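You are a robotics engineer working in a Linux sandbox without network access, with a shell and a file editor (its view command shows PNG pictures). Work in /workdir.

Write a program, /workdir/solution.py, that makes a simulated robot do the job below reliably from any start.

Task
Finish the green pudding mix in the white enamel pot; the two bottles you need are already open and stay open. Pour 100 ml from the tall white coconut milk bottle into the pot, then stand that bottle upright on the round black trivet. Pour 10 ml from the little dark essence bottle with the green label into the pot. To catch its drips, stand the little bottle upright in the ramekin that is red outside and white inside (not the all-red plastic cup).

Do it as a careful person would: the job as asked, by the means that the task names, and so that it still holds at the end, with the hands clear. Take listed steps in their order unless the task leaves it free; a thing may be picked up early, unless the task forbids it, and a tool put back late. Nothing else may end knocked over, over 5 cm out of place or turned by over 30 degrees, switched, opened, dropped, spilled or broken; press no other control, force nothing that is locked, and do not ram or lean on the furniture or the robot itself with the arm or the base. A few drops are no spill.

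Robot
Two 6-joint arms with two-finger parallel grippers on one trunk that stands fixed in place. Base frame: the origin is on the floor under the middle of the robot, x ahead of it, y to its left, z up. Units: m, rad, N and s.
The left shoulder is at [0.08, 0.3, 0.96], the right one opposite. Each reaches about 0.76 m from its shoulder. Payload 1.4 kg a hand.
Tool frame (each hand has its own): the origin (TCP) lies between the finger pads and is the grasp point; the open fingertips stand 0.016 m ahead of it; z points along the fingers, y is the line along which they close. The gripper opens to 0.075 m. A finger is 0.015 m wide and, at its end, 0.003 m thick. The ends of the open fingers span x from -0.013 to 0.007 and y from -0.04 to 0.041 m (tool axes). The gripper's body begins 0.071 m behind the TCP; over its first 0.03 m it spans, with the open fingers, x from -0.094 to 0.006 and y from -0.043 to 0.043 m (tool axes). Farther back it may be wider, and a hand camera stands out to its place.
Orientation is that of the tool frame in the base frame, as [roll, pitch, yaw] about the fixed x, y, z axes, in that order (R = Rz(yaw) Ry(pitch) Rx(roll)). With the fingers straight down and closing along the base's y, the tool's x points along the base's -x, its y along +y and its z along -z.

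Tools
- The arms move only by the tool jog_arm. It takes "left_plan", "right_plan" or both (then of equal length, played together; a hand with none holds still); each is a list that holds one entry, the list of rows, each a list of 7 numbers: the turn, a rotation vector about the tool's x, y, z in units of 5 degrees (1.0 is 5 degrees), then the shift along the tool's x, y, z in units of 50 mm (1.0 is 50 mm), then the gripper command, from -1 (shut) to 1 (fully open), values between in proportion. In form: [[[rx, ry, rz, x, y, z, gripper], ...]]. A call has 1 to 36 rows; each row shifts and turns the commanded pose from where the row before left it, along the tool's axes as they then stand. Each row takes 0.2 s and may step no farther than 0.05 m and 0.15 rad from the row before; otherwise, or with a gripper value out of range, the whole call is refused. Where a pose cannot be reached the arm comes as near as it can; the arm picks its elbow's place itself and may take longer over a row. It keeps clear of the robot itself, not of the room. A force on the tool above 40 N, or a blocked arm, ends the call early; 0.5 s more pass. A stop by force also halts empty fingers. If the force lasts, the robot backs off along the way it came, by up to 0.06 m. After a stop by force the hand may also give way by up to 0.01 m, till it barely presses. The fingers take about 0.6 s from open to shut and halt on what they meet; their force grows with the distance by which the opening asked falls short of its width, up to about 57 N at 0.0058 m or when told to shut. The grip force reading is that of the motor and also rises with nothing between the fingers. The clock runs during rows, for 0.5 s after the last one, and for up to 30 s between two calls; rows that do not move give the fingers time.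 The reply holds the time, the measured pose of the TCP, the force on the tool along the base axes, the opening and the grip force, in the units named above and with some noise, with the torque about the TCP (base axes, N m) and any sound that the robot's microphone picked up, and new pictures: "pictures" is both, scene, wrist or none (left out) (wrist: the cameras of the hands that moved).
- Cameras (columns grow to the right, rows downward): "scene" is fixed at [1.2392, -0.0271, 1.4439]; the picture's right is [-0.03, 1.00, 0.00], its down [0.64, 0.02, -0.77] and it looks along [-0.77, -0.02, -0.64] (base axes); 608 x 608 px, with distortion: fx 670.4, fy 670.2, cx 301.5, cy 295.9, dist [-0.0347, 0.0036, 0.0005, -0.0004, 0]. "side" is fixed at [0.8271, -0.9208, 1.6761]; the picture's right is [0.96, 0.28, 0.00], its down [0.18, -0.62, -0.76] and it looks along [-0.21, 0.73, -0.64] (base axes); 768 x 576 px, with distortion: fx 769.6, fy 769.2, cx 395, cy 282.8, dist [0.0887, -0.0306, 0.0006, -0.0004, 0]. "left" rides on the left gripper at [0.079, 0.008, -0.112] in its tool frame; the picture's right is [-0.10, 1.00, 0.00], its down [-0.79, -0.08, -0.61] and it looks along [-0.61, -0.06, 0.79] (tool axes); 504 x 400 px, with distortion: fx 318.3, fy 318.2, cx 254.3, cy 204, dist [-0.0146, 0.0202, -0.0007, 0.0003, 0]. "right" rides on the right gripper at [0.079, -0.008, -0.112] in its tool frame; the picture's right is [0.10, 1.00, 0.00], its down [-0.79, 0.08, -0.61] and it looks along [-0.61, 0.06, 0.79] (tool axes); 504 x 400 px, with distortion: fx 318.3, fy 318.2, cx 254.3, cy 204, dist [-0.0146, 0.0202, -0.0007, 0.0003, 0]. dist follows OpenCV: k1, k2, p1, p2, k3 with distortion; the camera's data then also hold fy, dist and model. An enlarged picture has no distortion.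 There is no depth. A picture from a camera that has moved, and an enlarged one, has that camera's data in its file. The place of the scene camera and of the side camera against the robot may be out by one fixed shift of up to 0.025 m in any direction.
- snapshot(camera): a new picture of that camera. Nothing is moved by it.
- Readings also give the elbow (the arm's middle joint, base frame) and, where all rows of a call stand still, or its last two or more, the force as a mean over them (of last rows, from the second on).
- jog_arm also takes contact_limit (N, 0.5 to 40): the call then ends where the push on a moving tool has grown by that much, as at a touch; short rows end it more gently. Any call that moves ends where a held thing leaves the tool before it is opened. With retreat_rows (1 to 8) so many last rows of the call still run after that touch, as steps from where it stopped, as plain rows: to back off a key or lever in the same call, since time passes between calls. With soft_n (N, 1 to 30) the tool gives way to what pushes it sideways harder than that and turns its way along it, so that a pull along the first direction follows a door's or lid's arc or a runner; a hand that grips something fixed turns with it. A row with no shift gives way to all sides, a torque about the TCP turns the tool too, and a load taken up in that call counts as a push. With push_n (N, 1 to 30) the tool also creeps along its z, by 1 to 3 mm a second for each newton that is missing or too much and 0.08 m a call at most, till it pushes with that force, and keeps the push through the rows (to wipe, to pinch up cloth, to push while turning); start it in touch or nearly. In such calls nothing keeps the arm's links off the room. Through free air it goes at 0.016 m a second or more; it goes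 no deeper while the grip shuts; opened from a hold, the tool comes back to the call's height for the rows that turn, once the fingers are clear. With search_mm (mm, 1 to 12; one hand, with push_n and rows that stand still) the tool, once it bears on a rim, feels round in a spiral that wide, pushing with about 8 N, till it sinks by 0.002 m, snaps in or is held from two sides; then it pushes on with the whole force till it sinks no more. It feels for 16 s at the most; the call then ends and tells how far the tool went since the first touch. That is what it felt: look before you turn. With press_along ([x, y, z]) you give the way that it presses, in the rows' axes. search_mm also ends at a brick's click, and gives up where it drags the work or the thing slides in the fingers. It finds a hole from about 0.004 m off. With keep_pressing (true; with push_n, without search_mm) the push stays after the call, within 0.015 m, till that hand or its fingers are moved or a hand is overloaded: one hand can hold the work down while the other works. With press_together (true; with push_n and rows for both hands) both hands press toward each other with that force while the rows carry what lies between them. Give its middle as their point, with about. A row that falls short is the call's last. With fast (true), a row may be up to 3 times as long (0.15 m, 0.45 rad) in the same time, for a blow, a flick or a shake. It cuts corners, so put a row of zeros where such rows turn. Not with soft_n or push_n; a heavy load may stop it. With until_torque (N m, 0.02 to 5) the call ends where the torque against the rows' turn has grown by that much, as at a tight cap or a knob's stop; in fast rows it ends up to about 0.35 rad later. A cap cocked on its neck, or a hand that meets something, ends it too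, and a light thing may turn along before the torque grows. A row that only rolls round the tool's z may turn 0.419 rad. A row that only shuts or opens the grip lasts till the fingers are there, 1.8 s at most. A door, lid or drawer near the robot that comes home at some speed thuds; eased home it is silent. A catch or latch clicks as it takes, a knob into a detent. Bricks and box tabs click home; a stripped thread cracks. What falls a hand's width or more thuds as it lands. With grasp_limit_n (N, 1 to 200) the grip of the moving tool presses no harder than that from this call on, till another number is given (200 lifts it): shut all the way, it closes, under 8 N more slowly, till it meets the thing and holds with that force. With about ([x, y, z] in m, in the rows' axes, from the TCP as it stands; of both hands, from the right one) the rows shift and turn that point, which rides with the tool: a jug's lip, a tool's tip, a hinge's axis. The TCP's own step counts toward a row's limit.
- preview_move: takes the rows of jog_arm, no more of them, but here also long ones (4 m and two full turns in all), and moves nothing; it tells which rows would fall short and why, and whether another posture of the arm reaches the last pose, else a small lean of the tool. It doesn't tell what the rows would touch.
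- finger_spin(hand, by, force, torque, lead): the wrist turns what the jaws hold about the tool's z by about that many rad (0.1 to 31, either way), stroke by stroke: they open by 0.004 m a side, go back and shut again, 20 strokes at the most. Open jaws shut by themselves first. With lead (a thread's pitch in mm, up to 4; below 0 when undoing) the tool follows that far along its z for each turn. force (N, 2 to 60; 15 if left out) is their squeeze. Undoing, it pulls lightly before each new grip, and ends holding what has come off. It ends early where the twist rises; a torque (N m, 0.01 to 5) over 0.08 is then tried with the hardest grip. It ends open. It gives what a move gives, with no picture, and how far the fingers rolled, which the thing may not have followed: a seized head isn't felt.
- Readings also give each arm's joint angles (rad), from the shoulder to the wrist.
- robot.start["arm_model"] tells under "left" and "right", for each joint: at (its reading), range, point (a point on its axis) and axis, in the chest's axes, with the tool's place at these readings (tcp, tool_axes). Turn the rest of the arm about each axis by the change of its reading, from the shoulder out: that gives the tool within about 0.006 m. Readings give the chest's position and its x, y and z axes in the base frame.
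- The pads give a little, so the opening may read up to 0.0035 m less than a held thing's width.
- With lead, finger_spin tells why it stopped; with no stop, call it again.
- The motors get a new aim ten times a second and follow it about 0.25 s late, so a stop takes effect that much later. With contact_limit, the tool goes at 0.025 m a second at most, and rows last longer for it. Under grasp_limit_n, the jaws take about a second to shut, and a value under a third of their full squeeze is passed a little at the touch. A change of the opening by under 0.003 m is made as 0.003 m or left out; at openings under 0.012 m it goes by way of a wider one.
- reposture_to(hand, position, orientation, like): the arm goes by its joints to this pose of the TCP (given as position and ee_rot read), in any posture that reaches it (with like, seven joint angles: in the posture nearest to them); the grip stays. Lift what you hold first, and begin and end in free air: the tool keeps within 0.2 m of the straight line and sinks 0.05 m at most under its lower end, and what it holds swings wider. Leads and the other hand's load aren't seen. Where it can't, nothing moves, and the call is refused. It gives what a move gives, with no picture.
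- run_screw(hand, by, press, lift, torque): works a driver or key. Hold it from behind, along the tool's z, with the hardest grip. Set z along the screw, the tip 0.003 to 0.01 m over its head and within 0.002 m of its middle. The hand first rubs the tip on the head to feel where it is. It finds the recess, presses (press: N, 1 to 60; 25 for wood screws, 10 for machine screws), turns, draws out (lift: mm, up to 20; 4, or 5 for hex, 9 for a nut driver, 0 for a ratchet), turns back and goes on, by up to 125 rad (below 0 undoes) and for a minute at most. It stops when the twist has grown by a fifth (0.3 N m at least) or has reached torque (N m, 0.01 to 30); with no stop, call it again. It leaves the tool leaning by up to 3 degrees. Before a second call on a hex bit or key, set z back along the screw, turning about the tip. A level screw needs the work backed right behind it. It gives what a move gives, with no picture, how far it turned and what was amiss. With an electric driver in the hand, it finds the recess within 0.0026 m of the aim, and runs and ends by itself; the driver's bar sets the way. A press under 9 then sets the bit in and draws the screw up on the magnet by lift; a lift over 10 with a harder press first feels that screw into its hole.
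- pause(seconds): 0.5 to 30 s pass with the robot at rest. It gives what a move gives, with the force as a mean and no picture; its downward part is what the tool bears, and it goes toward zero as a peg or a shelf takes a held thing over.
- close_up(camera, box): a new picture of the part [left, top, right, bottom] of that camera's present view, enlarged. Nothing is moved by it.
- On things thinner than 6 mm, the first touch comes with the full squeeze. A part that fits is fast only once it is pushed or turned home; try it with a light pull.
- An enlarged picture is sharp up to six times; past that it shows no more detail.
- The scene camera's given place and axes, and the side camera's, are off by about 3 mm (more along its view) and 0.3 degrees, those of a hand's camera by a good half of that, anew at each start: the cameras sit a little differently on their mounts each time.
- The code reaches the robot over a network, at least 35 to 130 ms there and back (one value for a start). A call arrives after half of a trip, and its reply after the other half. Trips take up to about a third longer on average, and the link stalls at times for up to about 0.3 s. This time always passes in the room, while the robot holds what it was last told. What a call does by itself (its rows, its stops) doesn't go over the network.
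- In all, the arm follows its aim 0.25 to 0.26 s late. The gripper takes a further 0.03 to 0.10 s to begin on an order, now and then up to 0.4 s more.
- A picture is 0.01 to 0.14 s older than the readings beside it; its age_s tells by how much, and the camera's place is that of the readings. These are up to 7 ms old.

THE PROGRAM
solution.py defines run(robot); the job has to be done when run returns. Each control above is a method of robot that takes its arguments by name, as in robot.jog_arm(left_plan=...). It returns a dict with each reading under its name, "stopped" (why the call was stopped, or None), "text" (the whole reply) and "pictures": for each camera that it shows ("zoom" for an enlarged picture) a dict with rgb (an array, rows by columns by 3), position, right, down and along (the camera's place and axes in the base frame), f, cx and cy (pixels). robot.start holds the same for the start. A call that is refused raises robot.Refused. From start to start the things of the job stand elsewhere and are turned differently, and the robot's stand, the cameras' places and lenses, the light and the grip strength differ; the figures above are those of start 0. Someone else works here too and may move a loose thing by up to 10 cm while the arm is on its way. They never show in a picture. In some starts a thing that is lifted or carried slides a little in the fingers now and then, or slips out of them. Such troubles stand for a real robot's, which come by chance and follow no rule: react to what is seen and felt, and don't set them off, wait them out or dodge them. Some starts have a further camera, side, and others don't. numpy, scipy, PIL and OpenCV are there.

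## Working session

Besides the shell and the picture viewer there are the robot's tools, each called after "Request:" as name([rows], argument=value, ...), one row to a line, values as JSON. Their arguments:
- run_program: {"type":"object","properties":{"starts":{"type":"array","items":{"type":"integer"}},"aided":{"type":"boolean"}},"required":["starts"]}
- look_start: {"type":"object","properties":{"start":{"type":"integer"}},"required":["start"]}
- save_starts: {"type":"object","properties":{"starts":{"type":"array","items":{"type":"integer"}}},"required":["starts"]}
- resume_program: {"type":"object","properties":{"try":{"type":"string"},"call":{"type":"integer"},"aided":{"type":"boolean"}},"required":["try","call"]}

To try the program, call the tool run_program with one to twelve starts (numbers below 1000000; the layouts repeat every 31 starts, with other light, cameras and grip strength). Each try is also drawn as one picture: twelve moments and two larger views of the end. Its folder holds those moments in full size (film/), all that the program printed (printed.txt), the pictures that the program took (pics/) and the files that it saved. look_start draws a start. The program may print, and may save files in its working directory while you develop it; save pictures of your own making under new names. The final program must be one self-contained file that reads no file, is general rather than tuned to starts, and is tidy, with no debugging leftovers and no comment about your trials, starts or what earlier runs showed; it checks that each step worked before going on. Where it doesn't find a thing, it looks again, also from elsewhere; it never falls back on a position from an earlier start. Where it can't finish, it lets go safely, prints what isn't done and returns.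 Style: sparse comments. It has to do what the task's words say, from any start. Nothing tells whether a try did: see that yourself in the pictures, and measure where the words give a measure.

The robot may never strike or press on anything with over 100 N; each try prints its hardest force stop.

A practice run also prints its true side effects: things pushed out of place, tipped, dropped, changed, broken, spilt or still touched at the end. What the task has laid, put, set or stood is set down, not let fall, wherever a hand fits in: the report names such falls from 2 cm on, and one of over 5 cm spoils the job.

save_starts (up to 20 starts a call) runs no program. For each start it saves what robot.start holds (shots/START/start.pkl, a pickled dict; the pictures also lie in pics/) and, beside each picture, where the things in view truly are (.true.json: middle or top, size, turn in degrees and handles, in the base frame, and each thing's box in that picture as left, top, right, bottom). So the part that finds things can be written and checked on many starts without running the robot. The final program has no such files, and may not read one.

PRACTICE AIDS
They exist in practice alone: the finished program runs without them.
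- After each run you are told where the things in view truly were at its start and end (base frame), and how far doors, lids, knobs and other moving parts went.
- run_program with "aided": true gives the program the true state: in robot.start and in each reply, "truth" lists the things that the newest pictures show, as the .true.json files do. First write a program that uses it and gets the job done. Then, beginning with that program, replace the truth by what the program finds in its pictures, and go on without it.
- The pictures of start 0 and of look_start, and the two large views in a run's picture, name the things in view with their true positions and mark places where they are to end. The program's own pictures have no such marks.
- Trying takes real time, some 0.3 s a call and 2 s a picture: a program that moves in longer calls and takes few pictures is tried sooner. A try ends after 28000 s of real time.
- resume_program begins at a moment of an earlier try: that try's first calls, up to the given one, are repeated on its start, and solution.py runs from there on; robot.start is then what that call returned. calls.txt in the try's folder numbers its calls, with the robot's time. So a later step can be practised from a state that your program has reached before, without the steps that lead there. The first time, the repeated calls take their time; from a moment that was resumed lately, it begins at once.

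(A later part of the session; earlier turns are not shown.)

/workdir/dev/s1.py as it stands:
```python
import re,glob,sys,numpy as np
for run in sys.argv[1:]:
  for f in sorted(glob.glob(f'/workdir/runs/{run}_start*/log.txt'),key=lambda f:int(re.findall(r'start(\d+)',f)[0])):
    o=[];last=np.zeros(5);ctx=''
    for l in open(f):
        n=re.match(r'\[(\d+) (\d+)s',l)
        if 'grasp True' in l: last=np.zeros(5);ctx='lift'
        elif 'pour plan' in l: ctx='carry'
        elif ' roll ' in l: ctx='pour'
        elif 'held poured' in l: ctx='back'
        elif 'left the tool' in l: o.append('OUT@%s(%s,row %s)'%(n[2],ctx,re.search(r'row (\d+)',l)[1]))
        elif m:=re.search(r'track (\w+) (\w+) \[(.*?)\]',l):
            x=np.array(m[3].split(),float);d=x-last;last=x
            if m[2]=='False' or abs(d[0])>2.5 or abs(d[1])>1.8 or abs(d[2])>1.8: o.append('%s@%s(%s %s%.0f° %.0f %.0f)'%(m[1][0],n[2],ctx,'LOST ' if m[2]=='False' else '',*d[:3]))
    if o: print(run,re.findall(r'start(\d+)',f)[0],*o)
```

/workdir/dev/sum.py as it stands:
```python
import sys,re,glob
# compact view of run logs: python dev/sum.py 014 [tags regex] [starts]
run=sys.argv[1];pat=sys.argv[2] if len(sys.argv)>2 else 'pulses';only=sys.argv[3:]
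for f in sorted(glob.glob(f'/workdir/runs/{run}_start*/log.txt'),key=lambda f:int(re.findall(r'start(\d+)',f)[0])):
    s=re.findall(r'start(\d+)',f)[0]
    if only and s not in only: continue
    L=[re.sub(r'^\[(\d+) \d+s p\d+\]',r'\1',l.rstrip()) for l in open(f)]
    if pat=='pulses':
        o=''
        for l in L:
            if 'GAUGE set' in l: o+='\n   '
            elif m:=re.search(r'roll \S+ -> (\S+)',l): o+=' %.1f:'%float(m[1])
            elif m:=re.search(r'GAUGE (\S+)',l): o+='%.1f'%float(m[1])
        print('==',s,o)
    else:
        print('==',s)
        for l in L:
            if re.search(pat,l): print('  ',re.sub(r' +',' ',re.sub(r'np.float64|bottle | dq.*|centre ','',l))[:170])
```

Request:
run_program(starts=[75,106,44,104,46,98,45,47,83,88,82,60], aided=true)

```text
start 75: the program ran to its end; ended at 332 s after 224 calls; force stops 0; side effects: none; picture: runs/030_start75/film.png
truly, at the start (base frame, m): coconut milk bottle middle [0.792, -0.099, 0.859], turned -45.0 degrees; enamel pot middle [0.758, 0.134, 0.806], turned -45.0 degrees; trivet top [0.67, -0.245, 0.778], turned 166.0 degrees; pandan essence bottle middle [0.391, 0.088, 0.805], turned -79.0 degrees; ramekin middle [0.408, -0.03, 0.783], turned 117.0 degrees; fluted pudding mould middle [0.458, 0.373, 0.795], turned -45.0 degrees; gas knob middle [0.26, 0.456, 0.807], turned to 0.0 degrees (shut 0.0, open 170.0); cartridge cover middle [0.382, 0.569, 0.842], turned to -0.0 degrees (shut 0.0, open 120.0); cartridge lock middle [0.402, 0.56, 0.798], slid to 0.0 (shut 0.0, open 0.01); lid middle [0.658, 0.332, 0.767], turned -45.0 degrees; trivet middle [0.67, -0.245, 0.769], turned 166.0 degrees; banana slice middle [0.602, 0.484, 0.768], turned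 -167.0 degrees; banana slice middle [0.582, 0.512, 0.768], turned -150.0 degrees; banana slice middle [0.636, 0.475, 0.768], turned -178.0 degrees; banana slice middle [0.615, 0.518, 0.768], turned -141.0 degrees; banana slice middle [0.585, 0.547, 0.768], turned 125.0 degrees
truly, at the end (base frame, m): coconut milk bottle middle [0.677, -0.242, 0.877], turned -39.0 degrees; enamel pot middle [0.758, 0.134, 0.806], turned -45.0 degrees; trivet top [0.67, -0.245, 0.778], turned 166.0 degrees; pandan essence bottle middle [0.414, -0.032, 0.813], turned -88.0 degrees; ramekin middle [0.408, -0.03, 0.783], turned 117.0 degrees; cartridge cover middle [0.382, 0.569, 0.842], turned to -0.0 degrees (shut 0.0, open 120.0); gas knob middle [0.26, 0.456, 0.807], turned to 0.0 degrees (shut 0.0, open 170.0); gas cartridge middle [0.366, 0.564, 0.807], turned -45.0 degrees; cartridge lock middle [0.402, 0.56, 0.798], slid to 0.0 (shut 0.0, open 0.01); table gas stove middle [0.269, 0.643, 0.816], turned -45.0 degrees; fluted pudding mould middle [0.458, 0.373, 0.795], turned -45.0 degrees; banana slice middle [0.582, 0.512, 0.768], turned -150.0 degrees; banana slice middle [0.585, 0.547, 0.768], turned 125.0 degrees; banana slice middle [0.602, 0.484, 0.768], turned -167.0 degrees; banana slice middle [0.615, 0.518, 0.768], turned -141.0 degrees
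truly, parts that move: gas knob turns from 0 (shut) to 170 (open) degrees: 0 at the start, 0 to 0 on the way, 0 at the end; cartridge cover turns from 0 (shut) to 120 (open) degrees: -0 at the start, -0 to -0 on the way, -0 at the end; cartridge lock slides from 0 (shut) to 10 (open) mm: 0 at the start, 0 to 0 on the way, 0 at the end; agar box flap turns from 0 (shut) to 150 (open) degrees: -0 at the start, -0 to -0 on the way, -0 at the end; agar box flap turns from 0 (shut) to 150 (open) degrees: -0 at the start, -0 to -0 on the way, -0 at the end; agar box flap turns from 0 (shut) to 150 (open) degrees: 110 at the start, 110 to 110 on the way, 110 at the end
Measured: 98.6 of 100 ml poured from the milk bottle
Measured: 9.7 of 10 ml poured from the essence bottle

start 106: the program ran to its end; ended at 282 s after 190 calls; force stops 0; side effects: none; picture: runs/030_start106/film.png
truly, at the start (base frame, m): coconut milk bottle middle [0.792, -0.099, 0.859], turned -45.0 degrees; enamel pot middle [0.758, 0.134, 0.806], turned -45.0 degrees; trivet top [0.67, -0.245, 0.778], turned 166.0 degrees; pandan essence bottle middle [0.391, 0.088, 0.805], turned -79.0 degrees; ramekin middle [0.408, -0.03, 0.783], turned 117.0 degrees; fluted pudding mould middle [0.458, 0.373, 0.795], turned -45.0 degrees; gas knob middle [0.26, 0.456, 0.807], turned to 0.0 degrees (shut 0.0, open 170.0); cartridge cover middle [0.382, 0.569, 0.842], turned to -0.0 degrees (shut 0.0, open 120.0); cartridge lock middle [0.402, 0.56, 0.798], slid to 0.0 (shut 0.0, open 0.01); lid middle [0.658, 0.332, 0.767], turned -45.0 degrees; trivet middle [0.67, -0.245, 0.769], turned 166.0 degrees; banana slice middle [0.602, 0.484, 0.768], turned -167.0 degrees; banana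 slice middle [0.582, 0.512, 0.768], turned -150.0 degrees; banana slice middle [0.636, 0.475, 0.768], turned -178.0 degrees; banana slice middle [0.615, 0.518, 0.768], turned -141.0 degrees; banana slice middle [0.585, 0.547, 0.768], turned 125.0 degrees
truly, at the end (base frame, m): coconut milk bottle middle [0.671, -0.246, 0.877], turned -47.0 degrees; enamel pot middle [0.758, 0.134, 0.806], turned -45.0 degrees; trivet top [0.67, -0.245, 0.778], turned 166.0 degrees; pandan essence bottle middle [0.412, -0.036, 0.813], turned -89.0 degrees; ramekin middle [0.408, -0.03, 0.783], turned 117.0 degrees; cartridge cover middle [0.382, 0.569, 0.842], turned to -0.0 degrees (shut 0.0, open 120.0); gas knob middle [0.26, 0.456, 0.807], turned to 0.0 degrees (shut 0.0, open 170.0); cartridge lock middle [0.402, 0.56, 0.798], slid to 0.0 (shut 0.0, open 0.01); table gas stove middle [0.269, 0.643, 0.816], turned -45.0 degrees; fluted pudding mould middle [0.458, 0.373, 0.795], turned -45.0 degrees; banana slice middle [0.582, 0.512, 0.768], turned -150.0 degrees; banana slice middle [0.585, 0.547, 0.768], turned 125.0 degrees; banana slice middle [0.602, 0.484, 0.768], turned -167.0 degrees; banana slice middle [0.615, 0.518, 0.768], turned -141.0 degrees
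truly, parts that move: gas knob turns from 0 (shut) to 170 (open) degrees: 0 at the start, 0 to 0 on the way, 0 at the end; cartridge cover turns from 0 (shut) to 120 (open) degrees: -0 at the start, -0 to -0 on the way, -0 at the end; cartridge lock slides from 0 (shut) to 10 (open) mm: 0 at the start, 0 to 0 on the way, 0 at the end; agar box flap turns from 0 (shut) to 150 (open) degrees: -0 at the start, -0 to -0 on the way, -0 at the end
Measured: 97.7 of 100 ml poured from the milk bottle
Measured: 10.0 of 10 ml poured from the essence bottle

start 44: the program ran to its end; ended at 280 s after 185 calls; force stops 0; side effects: none; picture: runs/030_start44/film.png
truly, at the start (base frame, m): coconut milk bottle middle [0.792, -0.099, 0.859], turned -45.0 degrees; enamel pot middle [0.758, 0.134, 0.806], turned -45.0 degrees; trivet top [0.67, -0.245, 0.778], turned 166.0 degrees; pandan essence bottle middle [0.391, 0.088, 0.805], turned -79.0 degrees; ramekin middle [0.408, -0.03, 0.783], turned 117.0 degrees; fluted pudding mould middle [0.458, 0.373, 0.795], turned -45.0 degrees; gas knob middle [0.26, 0.456, 0.807], turned to 0.0 degrees (shut 0.0, open 170.0); cartridge cover middle [0.382, 0.569, 0.842], turned to -0.0 degrees (shut 0.0, open 120.0); cartridge lock middle [0.402, 0.56, 0.798], slid to 0.0 (shut 0.0, open 0.01); gas cartridge middle [0.366, 0.564, 0.807], turned -45.0 degrees; lid middle [0.658, 0.332, 0.767], turned -45.0 degrees; trivet middle [0.67, -0.245, 0.769], turned 166.0 degrees; banana slice middle [0.602, 0.484, 0.768], turned -167.0 degrees; banana slice middle [0.582, 0.512, 0.768], turned -150.0 degrees; banana slice middle [0.636, 0.475, 0.768], turned -178.0 degrees; banana slice middle [0.615, 0.518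, 0.768], turned -141.0 degrees
truly, at the end (base frame, m): coconut milk bottle middle [0.673, -0.247, 0.877], turned -46.0 degrees; enamel pot middle [0.758, 0.134, 0.806], turned -45.0 degrees; trivet top [0.67, -0.245, 0.778], turned 166.0 degrees; pandan essence bottle middle [0.41, -0.031, 0.813], turned -89.0 degrees; ramekin middle [0.408, -0.029, 0.783], turned 118.0 degrees; cartridge cover middle [0.382, 0.569, 0.842], turned to -0.0 degrees (shut 0.0, open 120.0); gas knob middle [0.26, 0.456, 0.807], turned to 0.0 degrees (shut 0.0, open 170.0); gas cartridge middle [0.366, 0.564, 0.807], turned -45.0 degrees; cartridge lock middle [0.402, 0.56, 0.798], slid to 0.0 (shut 0.0, open 0.01); table gas stove middle [0.269, 0.643, 0.816], turned -45.0 degrees; fluted pudding mould middle [0.458, 0.373, 0.795], turned -45.0 degrees; banana slice middle [0.582, 0.512, 0.768], turned -150.0 degrees; banana slice middle [0.585, 0.547, 0.768], turned 125.0 degrees; banana slice middle [0.602, 0.484, 0.768], turned -167.0 degrees; banana slice middle [0.615, 0.518, 0.768], turned -141.0 degrees; banana slice middle [0.61, 0.572, 0.768], turned 68.0 degrees
truly, parts that move: gas knob turns from 0 (shut) to 170 (open) degrees: 0 at the start, 0 to 0 on the way, 0 at the end; cartridge cover turns from 0 (shut) to 120 (open) degrees: -0 at the start, -0 to -0 on the way, -0 at the end; cartridge lock slides from 0 (shut) to 10 (open) mm: 0 at the start, 0 to 0 on the way, 0 at the end; agar box flap turns from 0 (shut) to 150 (open) degrees: -0 at the start, -0 to -0 on the way, -0 at the end
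Measured: 99.1 of 100 ml poured from the milk bottle
Measured: 10.3 of 10 ml poured from the essence bottle

start 104: the program ran to its end; ended at 290 s after 191 calls; force stops 0; side effects: none; picture: runs/030_start104/film.png
truly, at the start (base frame, m): coconut milk bottle middle [0.766, -0.093, 0.859], turned -51.0 degrees; enamel pot middle [0.758, 0.134, 0.806], turned -45.0 degrees; trivet top [0.654, -0.213, 0.778], turned 34.0 degrees; pandan essence bottle middle [0.549, 0.064, 0.805], turned -9.0 degrees; ramekin middle [0.441, -0.006, 0.783], turned 127.0 degrees; fluted pudding mould middle [0.458, 0.373, 0.795], turned -45.0 degrees; gas knob middle [0.26, 0.456, 0.807], turned to 0.0 degrees (shut 0.0, open 170.0); cartridge cover middle [0.382, 0.569, 0.842], turned to -0.0 degrees (shut 0.0, open 120.0); cartridge lock middle [0.402, 0.56, 0.798], slid to 0.0 (shut 0.0, open 0.01); gas cartridge middle [0.366, 0.564, 0.807], turned -45.0 degrees; lid middle [0.658, 0.332, 0.767], turned -45.0 degrees; trivet middle [0.654, -0.213, 0.769], turned 34.0 degrees; banana slice middle [0.602, 0.484, 0.768], turned -167.0 degrees; banana slice middle [0.582, 0.512, 0.768], turned -150.0 degrees; banana slice middle [0.636, 0.475, 0.768], turned -178.0 degrees; banana slice middle [0.615, 0.518, 0.768], turned -141.0 degrees
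truly, at the end (base frame, m): coconut milk bottle middle [0.657, -0.211, 0.877], turned -39.0 degrees; enamel pot middle [0.758, 0.134, 0.806], turned -45.0 degrees; trivet top [0.654, -0.213, 0.778], turned 34.0 degrees; pandan essence bottle middle [0.445, -0.005, 0.813], turned -24.0 degrees; ramekin middle [0.441, -0.006, 0.783], turned 127.0 degrees; gas knob middle [0.26, 0.456, 0.807], turned to 0.0 degrees (shut 0.0, open 170.0); cartridge cover middle [0.382, 0.569, 0.842], turned to -0.0 degrees (shut 0.0, open 120.0); gas cartridge middle [0.366, 0.564, 0.807], turned -45.0 degrees; cartridge lock middle [0.402, 0.56, 0.798], slid to 0.0 (shut 0.0, open 0.01); table gas stove middle [0.269, 0.643, 0.816], turned -45.0 degrees; fluted pudding mould middle [0.458, 0.373, 0.795], turned -45.0 degrees; banana slice middle [0.582, 0.512, 0.768], turned -150.0 degrees; banana slice middle [0.585, 0.547, 0.768], turned 125.0 degrees; banana slice middle [0.602, 0.484, 0.768], turned -167.0 degrees; banana slice middle [0.615, 0.518, 0.768], turned -141.0 degrees; banana slice middle [0.61, 0.572, 0.768], turned 68.0 degrees
truly, parts that move: gas knob turns from 0 (shut) to 170 (open) degrees: 0 at the start, 0 to 0 on the way, 0 at the end; cartridge cover turns from 0 (shut) to 120 (open) degrees: -0 at the start, -0 to -0 on the way, -0 at the end; cartridge lock slides from 0 (shut) to 10 (open) mm: 0 at the start, 0 to 0 on the way, 0 at the end; agar box flap turns from 0 (shut) to 150 (open) degrees: -0 at the start, -0 to -0 on the way, -0 at the end; agar box flap turns from 0 (shut) to 150 (open) degrees: -0 at the start, -0 to -0 on the way, -0 at the end; agar box flap turns from 0 (shut) to 150 (open) degrees: 110 at the start, 110 to 110 on the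 way, 110 at the end
Measured: 100.2 of 100 ml poured from the milk bottle
Measured: 9.9 of 10 ml poured from the essence bottle

start 46: the program ran to its end; ended at 263 s after 181 calls; force stops 0; side effects: none; picture: runs/030_start46/film.png
truly, at the start (base frame, m): coconut milk bottle middle [0.757, -0.064, 0.859], turned -45.0 degrees; enamel pot middle [0.722, 0.17, 0.806], turned -45.0 degrees; trivet top [0.603, -0.129, 0.778], turned -55.0 degrees; pandan essence bottle middle [0.482, 0.153, 0.805], turned 52.0 degrees; ramekin middle [0.33, 0.053, 0.783], turned 150.0 degrees; fluted pudding mould middle [0.423, 0.409, 0.795], turned -45.0 degrees; lid middle [0.622, 0.368, 0.767], turned -45.0 degrees; gas knob middle [0.224, 0.492, 0.807], turned to 0.0 degrees (shut 0.0, open 170.0); trivet middle [0.603, -0.129, 0.769], turned -55.0 degrees; banana slice middle [0.567, 0.519, 0.768], turned -167.0 degrees; cartridge lock middle [0.366, 0.596, 0.798], slid to 0.0 (shut 0.0, open 0.01); cartridge cover middle [0.347, 0.604, 0.842], turned to -0.0 degrees (shut 0.0, open 120.0); banana slice middle [0.547, 0.548, 0.768], turned -150.0 degrees; banana slice middle [0.601, 0.51, 0.768], turned -178.0 degrees; banana slice middle [0.58, 0.553, 0.768], turned -141.0 degrees; banana slice middle [0.55, 0.582, 0.768], turned 125.0 degrees
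truly, at the end (base frame, m): coconut milk bottle middle [0.605, -0.131, 0.877], turned -47.0 degrees; enamel pot middle [0.722, 0.17, 0.806], turned -45.0 degrees; trivet top [0.603, -0.129, 0.778], turned -55.0 degrees; pandan essence bottle middle [0.331, 0.052, 0.813], turned 14.0 degrees; ramekin middle [0.33, 0.053, 0.783], turned 150.0 degrees; cartridge cover middle [0.347, 0.604, 0.842], turned to -0.0 degrees (shut 0.0, open 120.0); gas knob middle [0.224, 0.492, 0.807], turned to 0.0 degrees (shut 0.0, open 170.0); cartridge lock middle [0.366, 0.596, 0.798], slid to 0.0 (shut 0.0, open 0.01); fluted pudding mould middle [0.423, 0.409, 0.795], turned -45.0 degrees; table gas stove middle [0.233, 0.679, 0.816], turned -45.0 degrees; banana slice middle [0.547, 0.548, 0.768], turned -150.0 degrees; banana slice middle [0.55, 0.582, 0.768], turned 125.0 degrees; banana slice middle [0.567, 0.519, 0.768], turned -167.0 degrees; banana slice middle [0.58, 0.553, 0.768], turned -141.0 degrees; banana slice middle [0.575, 0.607, 0.768], turned 68.0 degrees; banana slice middle [0.601, 0.51, 0.768], turned -178.0 degrees
truly, parts that move: gas knob turns from 0 (shut) to 170 (open) degrees: 0 at the start, 0 to 0 on the way, 0 at the end; cartridge lock slides from 0 (shut) to 10 (open) mm: 0 at the start, 0 to 0 on the way, 0 at the end; cartridge cover turns from 0 (shut) to 120 (open) degrees: -0 at the start, -0 to -0 on the way, -0 at the end; agar box flap turns from 0 (shut) to 150 (open) degrees: -0 at the start, -0 to -0 on the way, -0 at the end
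Measured: 98.4 of 100 ml poured from the milk bottle
Measured: 9.7 of 10 ml poured from the essence bottle

start 98: the program ran to its end; ended at 349 s after 229 calls; force stops 0; side effects: none; picture: runs/030_start98/film.png
truly, at the start (base frame, m): coconut milk bottle middle [0.721, -0.028, 0.859], turned -45.0 degrees; enamel pot middle [0.665, 0.132, 0.806], turned 46.0 degrees; trivet top [0.557, -0.102, 0.778], turned -46.0 degrees; pandan essence bottle middle [0.358, 0.208, 0.805], turned -146.0 degrees; ramekin middle [0.383, -0.011, 0.783], turned -124.0 degrees; fluted pudding mould middle [0.387, 0.444, 0.795], turned -45.0 degrees; lid middle [0.587, 0.403, 0.767], turned -45.0 degrees; trivet middle [0.557, -0.102, 0.769], turned -46.0 degrees; banana slice middle [0.531, 0.554, 0.768], turned -167.0 degrees; gas knob middle [0.189, 0.527, 0.807], turned to 0.0 degrees (shut 0.0, open 170.0); banana slice middle [0.565, 0.545, 0.768], turned -178.0 degrees; banana slice middle [0.511, 0.583, 0.768], turned -150.0 degrees; banana slice middle [0.544, 0.588, 0.768], turned -141.0 degrees; banana slice middle [0.597, 0.56, 0.768], turned 141.0 degrees; cartridge lock middle [0.331, 0.631, 0.798], slid to 0.0 (shut 0.0, open 0.01); cartridge cover middle [0.312, 0.64, 0.842], turned to -0.0 degrees (shut 0.0, open 120.0)
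truly, at the end (base frame, m): coconut milk bottle middle [0.56, -0.101, 0.877], turned -46.0 degrees; enamel pot middle [0.665, 0.132, 0.806], turned 46.0 degrees; trivet top [0.557, -0.102, 0.778], turned -46.0 degrees; pandan essence bottle middle [0.376, 0.003, 0.813], turned -160.0 degrees; ramekin middle [0.382, -0.008, 0.783], turned -122.0 degrees; cartridge cover middle [0.312, 0.64, 0.842], turned to -0.0 degrees (shut 0.0, open 120.0); gas knob middle [0.189, 0.527, 0.807], turned to 0.0 degrees (shut 0.0, open 170.0); fluted pudding mould middle [0.387, 0.444, 0.795], turned -45.0 degrees; cartridge lock middle [0.331, 0.631, 0.798], slid to 0.0 (shut 0.0, open 0.01); table gas stove middle [0.198, 0.714, 0.816], turned -45.0 degrees; banana slice middle [0.511, 0.583, 0.768], turned -150.0 degrees; banana slice middle [0.531, 0.554, 0.768], turned -167.0 degrees; banana slice middle [0.515, 0.618, 0.768], turned 125.0 degrees; banana slice middle [0.544, 0.588, 0.768], turned -141.0 degrees; banana slice middle [0.565, 0.545, 0.768], turned -178.0 degrees; banana slice middle [0.539, 0.642, 0.768], turned 68.0 degrees
truly, parts that move: gas knob turns from 0 (shut) to 170 (open) degrees: 0 at the start, 0 to 0 on the way, 0 at the end; cartridge lock slides from 0 (shut) to 10 (open) mm: 0 at the start, 0 to 0 on the way, 0 at the end; cartridge cover turns from 0 (shut) to 120 (open) degrees: -0 at the start, -0 to -0 on the way, -0 at the end; agar box flap turns from 0 (shut) to 150 (open) degrees: -0 at the start, -0 to -0 on the way, -0 at the end
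Measured: 97.8 of 100 ml poured from the milk bottle
Measured: 10.2 of 10 ml poured from the essence bottle

start 45: the program ran to its end; ended at 320 s after 215 calls; force stops 0; side effects: none; picture: runs/030_start45/film.png
truly, at the start (base frame, m): coconut milk bottle middle [0.721, -0.099, 0.859], turned -45.0 degrees; enamel pot middle [0.687, 0.134, 0.806], turned -45.0 degrees; trivet top [0.624, -0.243, 0.778], turned -152.0 degrees; pandan essence bottle middle [0.368, 0.15, 0.805], turned -6.0 degrees; ramekin middle [0.455, -0.056, 0.783], turned 25.0 degrees; fluted pudding mould middle [0.387, 0.373, 0.795], turned -45.0 degrees; lid middle [0.587, 0.332, 0.767], turned -45.0 degrees; banana slice middle [0.531, 0.484, 0.768], turned -167.0 degrees; trivet middle [0.624, -0.243, 0.769], turned -152.0 degrees; banana slice middle [0.511, 0.512, 0.768], turned -150.0 degrees; banana slice middle [0.565, 0.475, 0.768], turned -178.0 degrees; gas knob middle [0.189, 0.456, 0.807], turned to 0.0 degrees (shut 0.0, open 170.0); cartridge lock middle [0.331, 0.56, 0.798], slid to 0.0 (shut 0.0, open 0.01); cartridge cover middle [0.312, 0.569, 0.842], turned to -0.0 degrees (shut 0.0, open 120.0); banana slice middle [0.544, 0.518, 0.768], turned -141.0 degrees; banana slice middle [0.597, 0.489, 0.768], turned 141.0 degrees
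truly, at the end (base frame, m): coconut milk bottle middle [0.63, -0.241, 0.877], turned -48.0 degrees; enamel pot middle [0.687, 0.134, 0.806], turned -45.0 degrees; trivet top [0.624, -0.243, 0.778], turned -152.0 degrees; pandan essence bottle middle [0.46, -0.053, 0.813], turned -14.0 degrees; ramekin middle [0.455, -0.056, 0.783], turned 25.0 degrees; cartridge cover middle [0.312, 0.569, 0.842], turned to -0.0 degrees (shut 0.0, open 120.0); gas cartridge middle [0.295, 0.564, 0.807], turned -45.0 degrees; gas knob middle [0.189, 0.456, 0.807], turned to 0.0 degrees (shut 0.0, open 170.0); cartridge lock middle [0.331, 0.56, 0.798], slid to 0.0 (shut 0.0, open 0.01); fluted pudding mould middle [0.387, 0.373, 0.795], turned -45.0 degrees; table gas stove middle [0.198, 0.643, 0.816], turned -45.0 degrees; banana slice middle [0.511, 0.512, 0.768], turned -150.0 degrees; banana slice middle [0.515, 0.547, 0.768], turned 125.0 degrees; banana slice middle [0.531, 0.484, 0.768], turned -167.0 degrees; banana slice middle [0.544, 0.518, 0.768], turned -141.0 degrees; banana slice middle [0.539, 0.572, 0.768], turned 68.0 degrees
truly, parts that move: gas knob turns from 0 (shut) to 170 (open) degrees: 0 at the start, 0 to 0 on the way, 0 at the end; cartridge lock slides from 0 (shut) to 10 (open) mm: 0 at the start, 0 to 0 on the way, 0 at the end; cartridge cover turns from 0 (shut) to 120 (open) degrees: -0 at the start, -0 to -0 on the way, -0 at the end; agar box flap turns from 0 (shut) to 150 (open) degrees: -0 at the start, -0 to -0 on the way, -0 at the end; agar box flap turns from 0 (shut) to 150 (open) degrees: -0 at the start, -0 to -0 on the way, -0 at the end; agar box flap turns from 0 (shut) to 150 (open) degrees: 110 at the start, 110 to 110 on the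 way, 110 at the end
Measured: 97.8 of 100 ml poured from the milk bottle
Measured: 9.7 of 10 ml poured from the essence bottle

start 47: the program ran to its end; ended at 317 s after 210 calls; force stops 0; side effects: none; picture: runs/030_start47/film.png
truly, at the start (base frame, m): coconut milk bottle middle [0.716, -0.031, 0.859], turned -143.0 degrees; enamel pot middle [0.611, 0.109, 0.806], turned 53.0 degrees; trivet top [0.617, -0.251, 0.778], turned 51.0 degrees; pandan essence bottle middle [0.332, 0.083, 0.805], turned 110.0 degrees; ramekin middle [0.426, -0.072, 0.783], turned -121.0 degrees; fluted pudding mould middle [0.387, 0.373, 0.795], turned -45.0 degrees; lid middle [0.587, 0.332, 0.767], turned -45.0 degrees; trivet middle [0.617, -0.251, 0.769], turned 51.0 degrees; banana slice middle [0.531, 0.484, 0.768], turned -167.0 degrees; banana slice middle [0.511, 0.512, 0.768], turned -150.0 degrees; banana slice middle [0.565, 0.475, 0.768], turned -178.0 degrees; gas knob middle [0.189, 0.456, 0.807], turned to 0.0 degrees (shut 0.0, open 170.0); cartridge lock middle [0.331, 0.56, 0.798], slid to 0.0 (shut 0.0, open 0.01); cartridge cover middle [0.312, 0.569, 0.842], turned to -0.0 degrees (shut 0.0, open 120.0); banana slice middle [0.544, 0.518, 0.768], turned -141.0 degrees; banana slice middle [0.515, 0.547, 0.768], turned 125.0 degrees
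truly, at the end (base frame, m): coconut milk bottle middle [0.626, -0.248, 0.877], turned -175.0 degrees; enamel pot middle [0.611, 0.109, 0.806], turned 53.0 degrees; trivet top [0.617, -0.251, 0.778], turned 51.0 degrees; pandan essence bottle middle [0.434, -0.069, 0.813], turned 73.0 degrees; ramekin middle [0.426, -0.072, 0.783], turned -121.0 degrees; cartridge cover middle [0.312, 0.569, 0.842], turned to -0.0 degrees (shut 0.0, open 120.0); gas knob middle [0.189, 0.456, 0.807], turned to 0.0 degrees (shut 0.0, open 170.0); cartridge lock middle [0.331, 0.56, 0.798], slid to 0.0 (shut 0.0, open 0.01); fluted pudding mould middle [0.387, 0.373, 0.795], turned -45.0 degrees; table gas stove middle [0.198, 0.643, 0.816], turned -45.0 degrees; banana slice middle [0.511, 0.512, 0.768], turned -150.0 degrees; banana slice middle [0.515, 0.547, 0.768], turned 125.0 degrees; banana slice middle [0.531, 0.484, 0.768], turned -167.0 degrees; banana slice middle [0.544, 0.518, 0.768], turned -141.0 degrees; banana slice middle [0.539, 0.572, 0.768], turned 68.0 degrees; banana slice middle [0.565, 0.475, 0.768], turned -178.0 degrees
truly, parts that move: gas knob turns from 0 (shut) to 170 (open) degrees: 0 at the start, 0 to 0 on the way, 0 at the end; cartridge lock slides from 0 (shut) to 10 (open) mm: 0 at the start, 0 to 0 on the way, 0 at the end; cartridge cover turns from 0 (shut) to 120 (open) degrees: -0 at the start, -0 to -0 on the way, -0 at the end; agar box flap turns from 0 (shut) to 150 (open) degrees: -0 at the start, -0 to -0 on the way, -0 at the end
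Measured: 99.0 of 100 ml poured from the milk bottle
Measured: 9.8 of 10 ml poured from the essence bottle

start 83: the program ran to its end; ended at 498 s after 337 calls; force stops 0; side effects: spilled 8 ml or g; something was spilt; picture: runs/030_start83/film.png
truly, at the start (base frame, m): coconut milk bottle middle [0.721, -0.099, 0.859], turned -45.0 degrees; enamel pot middle [0.653, 0.081, 0.806], turned 46.0 degrees; trivet top [0.545, -0.175, 0.778], turned 130.0 degrees; pandan essence bottle middle [0.443, 0.004, 0.805], turned 109.0 degrees; ramekin middle [0.35, -0.035, 0.783], turned -145.0 degrees; fluted pudding mould middle [0.387, 0.373, 0.795], turned -45.0 degrees; lid middle [0.587, 0.332, 0.767], turned -45.0 degrees; trivet middle [0.545, -0.175, 0.769], turned 130.0 degrees; banana slice middle [0.531, 0.484, 0.768], turned -167.0 degrees; banana slice middle [0.511, 0.512, 0.768], turned -150.0 degrees; banana slice middle [0.565, 0.475, 0.768], turned -178.0 degrees; gas knob middle [0.189, 0.456, 0.807], turned to 0.0 degrees (shut 0.0, open 170.0); cartridge lock middle [0.331, 0.56, 0.798], slid to 0.0 (shut 0.0, open 0.01); cartridge cover middle [0.312, 0.569, 0.842], turned to -0.0 degrees (shut 0.0, open 120.0); banana slice middle [0.544, 0.518, 0.768], turned -141.0 degrees; banana slice middle [0.515, 0.547, 0.768], turned 125.0 degrees
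truly, at the end (base frame, m): coconut milk bottle middle [0.552, -0.174, 0.877], turned -49.0 degrees; enamel pot middle [0.653, 0.081, 0.806], turned 46.0 degrees; trivet top [0.545, -0.175, 0.778], turned 130.0 degrees; pandan essence bottle middle [0.359, -0.027, 0.813], turned 102.0 degrees; ramekin middle [0.35, -0.035, 0.783], turned -144.0 degrees; cartridge cover middle [0.312, 0.569, 0.842], turned to -0.0 degrees (shut 0.0, open 120.0); gas knob middle [0.189, 0.456, 0.807], turned to 0.0 degrees (shut 0.0, open 170.0); cartridge lock middle [0.331, 0.56, 0.798], slid to 0.0 (shut 0.0, open 0.01); fluted pudding mould middle [0.387, 0.373, 0.795], turned -45.0 degrees; table gas stove middle [0.198, 0.643, 0.816], turned -45.0 degrees; banana slice middle [0.511, 0.512, 0.768], turned -150.0 degrees; banana slice middle [0.515, 0.547, 0.768], turned 125.0 degrees; banana slice middle [0.531, 0.484, 0.768], turned -167.0 degrees; banana slice middle [0.544, 0.518, 0.768], turned -141.0 degrees; banana slice middle [0.539, 0.572, 0.768], turned 68.0 degrees; plate for the banana slices middle [0.561, 0.525, 0.77], turned -45.0 degrees
truly, parts that move: gas knob turns from 0 (shut) to 170 (open) degrees: 0 at the start, 0 to 0 on the way, 0 at the end; cartridge lock slides from 0 (shut) to 10 (open) mm: 0 at the start, 0 to 0 on the way, 0 at the end; cartridge cover turns from 0 (shut) to 120 (open) degrees: -0 at the start, -0 to -0 on the way, -0 at the end
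Measured: 99.0 of 100 ml poured from the milk bottle
Measured: 9.5 of 10 ml poured from the essence bottle

start 88: the program ran to its end; ended at 270 s after 178 calls; force stops 0; side effects: none; picture: runs/030_start88/film.png
truly, at the start (base frame, m): coconut milk bottle middle [0.757, -0.134, 0.859], turned -45.0 degrees; enamel pot middle [0.722, 0.099, 0.806], turned -45.0 degrees; trivet top [0.615, -0.233, 0.778], turned -45.0 degrees; pandan essence bottle middle [0.361, 0.008, 0.805], turned 152.0 degrees; ramekin middle [0.486, -0.139, 0.783], turned -124.0 degrees; fluted pudding mould middle [0.423, 0.338, 0.795], turned -45.0 degrees; gas knob middle [0.224, 0.421, 0.807], turned to 0.0 degrees (shut 0.0, open 170.0); cartridge cover middle [0.347, 0.533, 0.842], turned to -0.0 degrees (shut 0.0, open 120.0); cartridge lock middle [0.366, 0.525, 0.798], slid to 0.0 (shut 0.0, open 0.01); trivet middle [0.615, -0.233, 0.769], turned -45.0 degrees; lid middle [0.622, 0.297, 0.767], turned -45.0 degrees; gas cartridge middle [0.33, 0.528, 0.807], turned -45.0 degrees; banana slice middle [0.547, 0.477, 0.768], turned -150.0 degrees; banana slice middle [0.601, 0.439, 0.768], turned -178.0 degrees; banana slice middle [0.58, 0.482, 0.768], turned -141.0 degrees; banana slice middle [0.55, 0.512, 0.768], turned 125.0 degrees
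truly, at the end (base frame, m): coconut milk bottle middle [0.617, -0.235, 0.877], turned -52.0 degrees; enamel pot middle [0.722, 0.099, 0.806], turned -45.0 degrees; trivet top [0.615, -0.233, 0.778], turned -45.0 degrees; pandan essence bottle middle [0.489, -0.142, 0.813], turned 150.0 degrees; ramekin middle [0.485, -0.139, 0.783], turned -123.0 degrees; cartridge cover middle [0.347, 0.533, 0.842], turned to -0.0 degrees (shut 0.0, open 120.0); gas cartridge middle [0.33, 0.528, 0.807], turned -45.0 degrees; gas knob middle [0.224, 0.421, 0.807], turned to 0.0 degrees (shut 0.0, open 170.0); cartridge lock middle [0.366, 0.525, 0.798], slid to 0.0 (shut 0.0, open 0.01); table gas stove middle [0.233, 0.608, 0.816], turned -45.0 degrees; fluted pudding mould middle [0.423, 0.338, 0.795], turned -45.0 degrees; plate for the banana slices middle [0.596, 0.49, 0.77], turned -45.0 degrees; banana slice middle [0.601, 0.439, 0.768], turned -178.0 degrees
truly, parts that move: gas knob turns from 0 (shut) to 170 (open) degrees: 0 at the start, 0 to 0 on the way, 0 at the end; cartridge cover turns from 0 (shut) to 120 (open) degrees: -0 at the start, -0 to -0 on the way, -0 at the end; cartridge lock slides from 0 (shut) to 10 (open) mm: 0 at the start, 0 to 0 on the way, 0 at the end; agar box flap turns from 0 (shut) to 150 (open) degrees: -0 at the start, -0 to -0 on the way, -0 at the end; agar box flap turns from 0 (shut) to 150 (open) degrees: -0 at the start, -0 to -0 on the way, -0 at the end; agar box flap turns from 0 (shut) to 150 (open) degrees: 110 at the start, 110 to 110 on the way, 110 at the end
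Measured: 98.8 of 100 ml poured from the milk bottle
Measured: 10.1 of 10 ml poured from the essence bottle

start 82: the program ran to its end; ended at 425 s after 274 calls; force stops 0; side effects: none; picture: runs/030_start82/film.png
truly, at the start (base frame, m): coconut milk bottle middle [0.721, -0.028, 0.859], turned -45.0 degrees; enamel pot middle [0.687, 0.205, 0.806], turned -45.0 degrees; trivet top [0.589, -0.156, 0.778], turned 1.0 degrees; pandan essence bottle middle [0.34, 0.142, 0.805], turned 98.0 degrees; ramekin middle [0.491, 0.032, 0.783], turned 105.0 degrees; fluted pudding mould middle [0.387, 0.444, 0.795], turned -45.0 degrees; lid middle [0.587, 0.403, 0.767], turned -45.0 degrees; trivet middle [0.589, -0.156, 0.769], turned 1.0 degrees; banana slice middle [0.531, 0.554, 0.768], turned -167.0 degrees; gas knob middle [0.189, 0.527, 0.807], turned to 0.0 degrees (shut 0.0, open 170.0); banana slice middle [0.565, 0.545, 0.768], turned -178.0 degrees; banana slice middle [0.511, 0.583, 0.768], turned -150.0 degrees; banana slice middle [0.544, 0.588, 0.768], turned -141.0 degrees; banana slice middle [0.597, 0.56, 0.768], turned 141.0 degrees; cartridge lock middle [0.331, 0.631, 0.798], slid to 0.0 (shut 0.0, open 0.01); cartridge cover middle [0.312, 0.64, 0.842], turned to -0.0 degrees (shut 0.0, open 120.0)
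truly, at the end (base frame, m): coconut milk bottle middle [0.594, -0.159, 0.877], turned -55.0 degrees; enamel pot middle [0.687, 0.205, 0.806], turned -45.0 degrees; trivet top [0.589, -0.156, 0.778], turned 1.0 degrees; pandan essence bottle middle [0.493, 0.032, 0.813], turned 104.0 degrees; ramekin middle [0.491, 0.032, 0.783], turned 106.0 degrees; cartridge cover middle [0.312, 0.64, 0.842], turned to -0.0 degrees (shut 0.0, open 120.0); gas knob middle [0.189, 0.527, 0.807], turned to 0.0 degrees (shut 0.0, open 170.0); fluted pudding mould middle [0.387, 0.444, 0.795], turned -45.0 degrees; gas cartridge middle [0.295, 0.634, 0.807], turned -45.0 degrees; cartridge lock middle [0.331, 0.631, 0.798], slid to 0.0 (shut 0.0, open 0.01); table gas stove middle [0.198, 0.714, 0.816], turned -45.0 degrees; banana slice middle [0.511, 0.583, 0.768], turned -150.0 degrees; banana slice middle [0.531, 0.554, 0.768], turned -167.0 degrees; banana slice middle [0.515, 0.618, 0.768], turned 125.0 degrees; banana slice middle [0.544, 0.588, 0.768], turned -141.0 degrees; banana slice middle [0.565, 0.545, 0.768], turned -178.0 degrees
truly, parts that move: gas knob turns from 0 (shut) to 170 (open) degrees: 0 at the start, 0 to 0 on the way, 0 at the end; cartridge lock slides from 0 (shut) to 10 (open) mm: 0 at the start, 0 to 0 on the way, 0 at the end; cartridge cover turns from 0 (shut) to 120 (open) degrees: -0 at the start, -0 to -0 on the way, -0 at the end; agar box flap turns from 0 (shut) to 150 (open) degrees: -0 at the start, -0 to -0 on the way, -0 at the end; agar box flap turns from 0 (shut) to 150 (open) degrees: -0 at the start, -0 to -0 on the way, -0 at the end; agar box flap turns from 0 (shut) to 150 (open) degrees: 110 at the start, 110 to 110 on the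 way, 110 at the end
Measured: 99.4 of 100 ml poured from the milk bottle
Measured: 9.5 of 10 ml poured from the essence bottle

start 60: the program ran to its end; ended at 335 s after 221 calls; force stops 0; side effects: none; picture: runs/030_start60/film.png
truly, at the start (base frame, m): coconut milk bottle middle [0.47, -0.1, 0.859], turned -131.0 degrees; enamel pot middle [0.7, -0.121, 0.806], turned -135.0 degrees; trivet top [0.403, 0.042, 0.778], turned -142.0 degrees; pandan essence bottle middle [0.602, 0.046, 0.805], turned -148.0 degrees; ramekin middle [0.547, 0.257, 0.783], turned -103.0 degrees; ladle middle [0.36, -0.312, 0.802], turned -146.0 degrees; spoon middle [0.438, -0.368, 0.769], turned -135.0 degrees; lid middle [0.552, -0.269, 0.768], turned -135.0 degrees; measuring jug middle [0.535, -0.472, 0.832], turned -125.0 degrees; trivet middle [0.403, 0.042, 0.769], turned -142.0 degrees; kitchen scale middle [0.216, -0.548, 0.769], turned -135.0 degrees; whisk middle [0.82, -0.222, 0.784], turned -137.0 degrees
truly, at the end (base frame, m): coconut milk bottle middle [0.404, 0.045, 0.877], turned -113.0 degrees; enamel pot middle [0.7, -0.121, 0.806], turned -135.0 degrees; trivet top [0.403, 0.042, 0.778], turned -142.0 degrees; pandan essence bottle middle [0.55, 0.25, 0.813], turned -110.0 degrees; ramekin middle [0.547, 0.257, 0.783], turned -103.0 degrees; ladle middle [0.36, -0.312, 0.802], turned -146.0 degrees; kitchen scale middle [0.216, -0.548, 0.769], turned -135.0 degrees; spoon middle [0.438, -0.368, 0.769], turned -135.0 degrees; measuring jug middle [0.535, -0.472, 0.832], turned -125.0 degrees; dial middle [0.506, -0.675, 0.808], turned to 0.0 degrees (shut 0.0, open 355.0); kitchen timer middle [0.506, -0.675, 0.777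], turned -135.0 degrees
truly, parts that move: agar box flap turns from 0 (shut) to 150 (open) degrees: -0 at the start, -0 to -0 on the way, -0 at the end; dial turns from 0 (shut) to 355 (open) degrees: 0 at the start, 0 to 0 on the way, 0 at the end
Stopped: no arm can get at the essence bottle
Measured: 98.8 of 100 ml poured from the milk bottle
Measured: 10.2 of 10 ml poured from the essence bottle
Not done: the essence bottle is not seen standing at the ramekin
```

```bash
cd /workdir; python dev/sum.py 030 pulses 83 82 | cut -c1-400; python dev/s1.py 030; grep -n "choose\|grasp\|track esse\|pour plan\|PUT\|held.*essence" runs/030_start83/log.txt | cut -c1-170 | awk 'NR<16 || NR%4==0'
```

```text
== 82 
    81.8:-0.2 83.8:1.3 87.2:28.3 89.2:68.0 89.5:81.2 90.0:94.8 89.7:96.8 89.8:99.4
    79.5:-0.1 81.8:-0.1 83.5:0.1 85.8:-0.0 88.5:3.7 90.1:5.4 91.3:7.0 92.2:7.2 92.4:7.8 93.0:8.6 93.3:9.1 93.5:9.3 93.6:9.5 93.8:9.6
== 83 
    81.8:5.8 84.4:46.1 85.9:78.0 86.3:93.0 85.7:95.8 86.1:99.0
    79.4:-0.1 81.4:-0.3 83.7:-0.1 86.0:3.2
    81.2:-0.1 83.2:-0.0
    80.6:0.1 82.8:0.1 84.9:0.0 87.1:1.4 89.2:2.4 90.6:4.0 91.7:5.5 92.0:5.9 92.2:6.1 92.4:6.3
030 44 e@262(back 1° -2 2)
030 47 e@206(pour -0° -1 2)
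030 75 m@72(carry 2° 3 2) m@89(back -6° -3 2) e@264(pour -1° 2 0)
030 82 m@75(pour 3° 0 0) e@204(lift -7° 19 5) e@208(lift 8° -18 -6) e@288(pour 0° 4 -1) e@332(pour 4° 2 -2)
030 83 e@236(back -3° -1 2) e@304(pour 1° 1 -2) e@310(back -2° -2 4)
030 88 e@242(pour -0° 5 -1)
030 106 e@263(back -3° 2 -3)
32:[16 7s p18] choose ('right', 15, 0.108)
51:[22 20s p23] choose ('right', 15, 0.108)
59:[29 32s p26] grasp True (np.float64(15.1), array([108.5,   4.3]))
60:[30 32s p27] held grasp milk bottle centre err(tool) [ -7.3   3.4 -10.1] tilt 0 0.3 w 0.0675
67:[34 36s p30] pour plan [ 0.551  1.181  0.637  0.192  1.942 -0.993] cost 0.40 hidden 0.26 mouth [ 11.2 -32.4 225. ]
175:[115 151s p85] choose ('right', 44, 0.046)
194:[121 159s p90] choose ('right', 44, 0.046)
205:[131 174s p94] grasp True (np.float64(44.0), array([46.1,  7.8]))
206:[132 174s p95] held grasp essence bottle centre err(tool) [ -9.2   3.2 -11.8] tilt 0 0.2 w 0.0338
208:[134 178s p96] track esse True [ 0.1  0.1 -0.1  0.1  0. ] match 0.88
210:[135 178s p97] held lifted essence bottle centre err(tool) [ -9.1   4.2 -11.4] tilt 0 0.3 w 0.0338
213:[136 178s p98] pour plan [ 0.641  1.186  0.837 -0.261  1.935 -0.986] cost 0.64 hidden 0.47 mouth [ -0.  -28.  190.9]
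217:[140 186s p99] track esse True [ 0.1  0.4 -0.9  0.1 -0.4] match 0.80
227:[147 197s p104] track esse True [-0.7  0.4 -0.3  0.1  0.2] match 0.80
234:[152 207s p107] track esse True [ 0.5  0.4 -0.9  0.3 -0.9] match 0.79
241:[157 218s p110] track esse True [ 0.   0.4 -0.2  0.3 -0.6] match 0.79
255:[168 236s p118] track esse True [-1.  -0.1 -0.1 -0.2  0.6] match 0.88
288:[182 255s p124] choose ('right', 44, 0.046)
304:[196 273s p131] held lifted essence bottle centre err(tool) [-10.    5.2 -10.5] tilt 1 1.0 w 0.034
329:[214 304s p142] track esse True [ 1.3  0.7 -1.9 -0.3  1. ] match 0.97
339:[223 313s p149] track esse True [ 0.2 -0.8  0.4 -0.5  0.7] match 0.97
379:[243 341s p157] grasp True (np.float64(43.6), array([51.8,  2.8]))
387:[248 346s p161] pour plan [ 0.524  1.191  0.839 -0.393  1.704  0.97 ] cost 0.78 hidden 0.17 mouth [ 22.6 -23.1 210.4]
417:[271 387s p175] track esse True [ 0.8  0.6 -1.   0.5 -0.2] match 0.98
449:[295 432s p191] track esse True [ 0.6  0.2 -0.4  0.5 -0.1] match 0.98
478:[317 468s p207] held poured essence bottle centre err(tool) [ -8.6   7.1 -16.5] tilt 64 62.3 w 0.034
```

```bash
cd /workdir && grep -n "set_down True" runs/030_start60/log.txt; tail -48 runs/030_start60/log.txt | grep -v follow | cut -c1-190
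```

```text
161:[104 156s p70] set_down True droop -8.7
307:[200 317s p124] set_down True droop 3.3
[191 303s p123] track esse True [ 0.3 -0.4  0.1  0.4  0.3] match 0.99
[193 305s p124] track esse True [-0.1 -0.2  0.1  0.5 -0.1] match 0.93
[198 314s p124] opening 0.045500000000000006 0.046
[200 317s p124] set_down True droop 3.3
[201 318s p125] look essence bottle False score 0.18 tool [ 45.6   1.4 120.6] err [4.1 1.4 6.3] bias [ 1.6 -0.2 -2.8]
[203 322s p126]   cand ramekin [('0.41', 0.551, 0.25), ('0.08', 0.583, 0.254), ('0.07', 0.631, 0.111)]
[203 322s p126] find ramekin True [0.551 0.251 0.76 ] err [ 4.3 -5.6  0. ]
[203 322s p126]   cand essence bottle [('0.25', 0.556, 0.241), ('0.18', 0.531, 0.211), ('0.10', 0.445, 0.105)]
[204 322s p127]   inspect essence bottle {'scene': ('0.25', [5.7, -9.9, 2.4])}
[205 322s p128]   inspect essence bottle {}
[205 322s p128] find essence bottle False [0.554 0.251 0.771] err [4.1 1.4 3. ]
[205 322s p128] stands False seen False true offset [ 3. -7.  8.] tilt 0
[206 322s p129]   cand ramekin [('0.41', 0.551, 0.25), ('0.08', 0.583, 0.254), ('0.07', 0.631, 0.111)]
[206 322s p129] find ramekin True [0.551 0.251 0.76 ] err [ 4.3 -5.6  0. ]
[207 322s p130]   cand essence bottle [('0.25', 0.556, 0.241), ('0.17', 0.53, 0.221), ('0.11', 0.447, 0.099)]
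[208 322s p131]   inspect essence bottle {'scene': ('0.25', [5.7, -10.4, 2.9])}
[209 322s p132]   inspect essence bottle {}
[209 322s p132] find essence bottle False [0.554 0.251 0.771] err [4.1 1.4 3. ]
[210 322s p133]   cand essence bottle [('0.24', 0.556, 0.241), ('0.17', 0.531, 0.211), ('0.11', 0.447, 0.098)]
[211 322s p134]   inspect essence bottle {'scene': ('0.25', [5.8, -9.3, 1.8])}
[212 322s p135]   inspect essence bottle {}
[212 322s p135] find essence bottle False [0.554 0.251 0.771] err [4.1 1.4 3. ]
[213 322s p136]   cand essence bottle [('0.25', 0.556, 0.256), ('0.21', 0.56, -0.218), ('0.18', 0.567, -0.097)]
[214 322s p137]   inspect essence bottle {'scene': ('0.27', [5.3, 4.3, -12.5])}
[215 322s p138]   inspect essence bottle {}
[216 322s p139]   inspect essence bottle {}
[216 322s p139] find essence bottle False
[219 331s p141] look essence bottle True score 0.35 tool [ 24.3  81.8 307.8] err [ 24.  -16.9  -9.8] bias [ 3.3 -1.5 -1.6]
[221 335s p142]   inspect essence bottle {}
[221 335s p142] refine essence bottle err [ 24.  -16.9  -8. ]
[221 335s p142] choose None
[221 335s p142] align essence bottle [ 14.  -16.9  -8. ]
[221 335s p142] choose None
[221 335s p142] align essence bottle [  4.  -16.9  -8. ]
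[221 335s p142] choose None
[221 335s p142] align essence bottle [ -6.  -16.9  -8. ]
[221 335s p142] choose None
[221 335s p142] align essence bottle [-16.  -16.9  -8. ]
```

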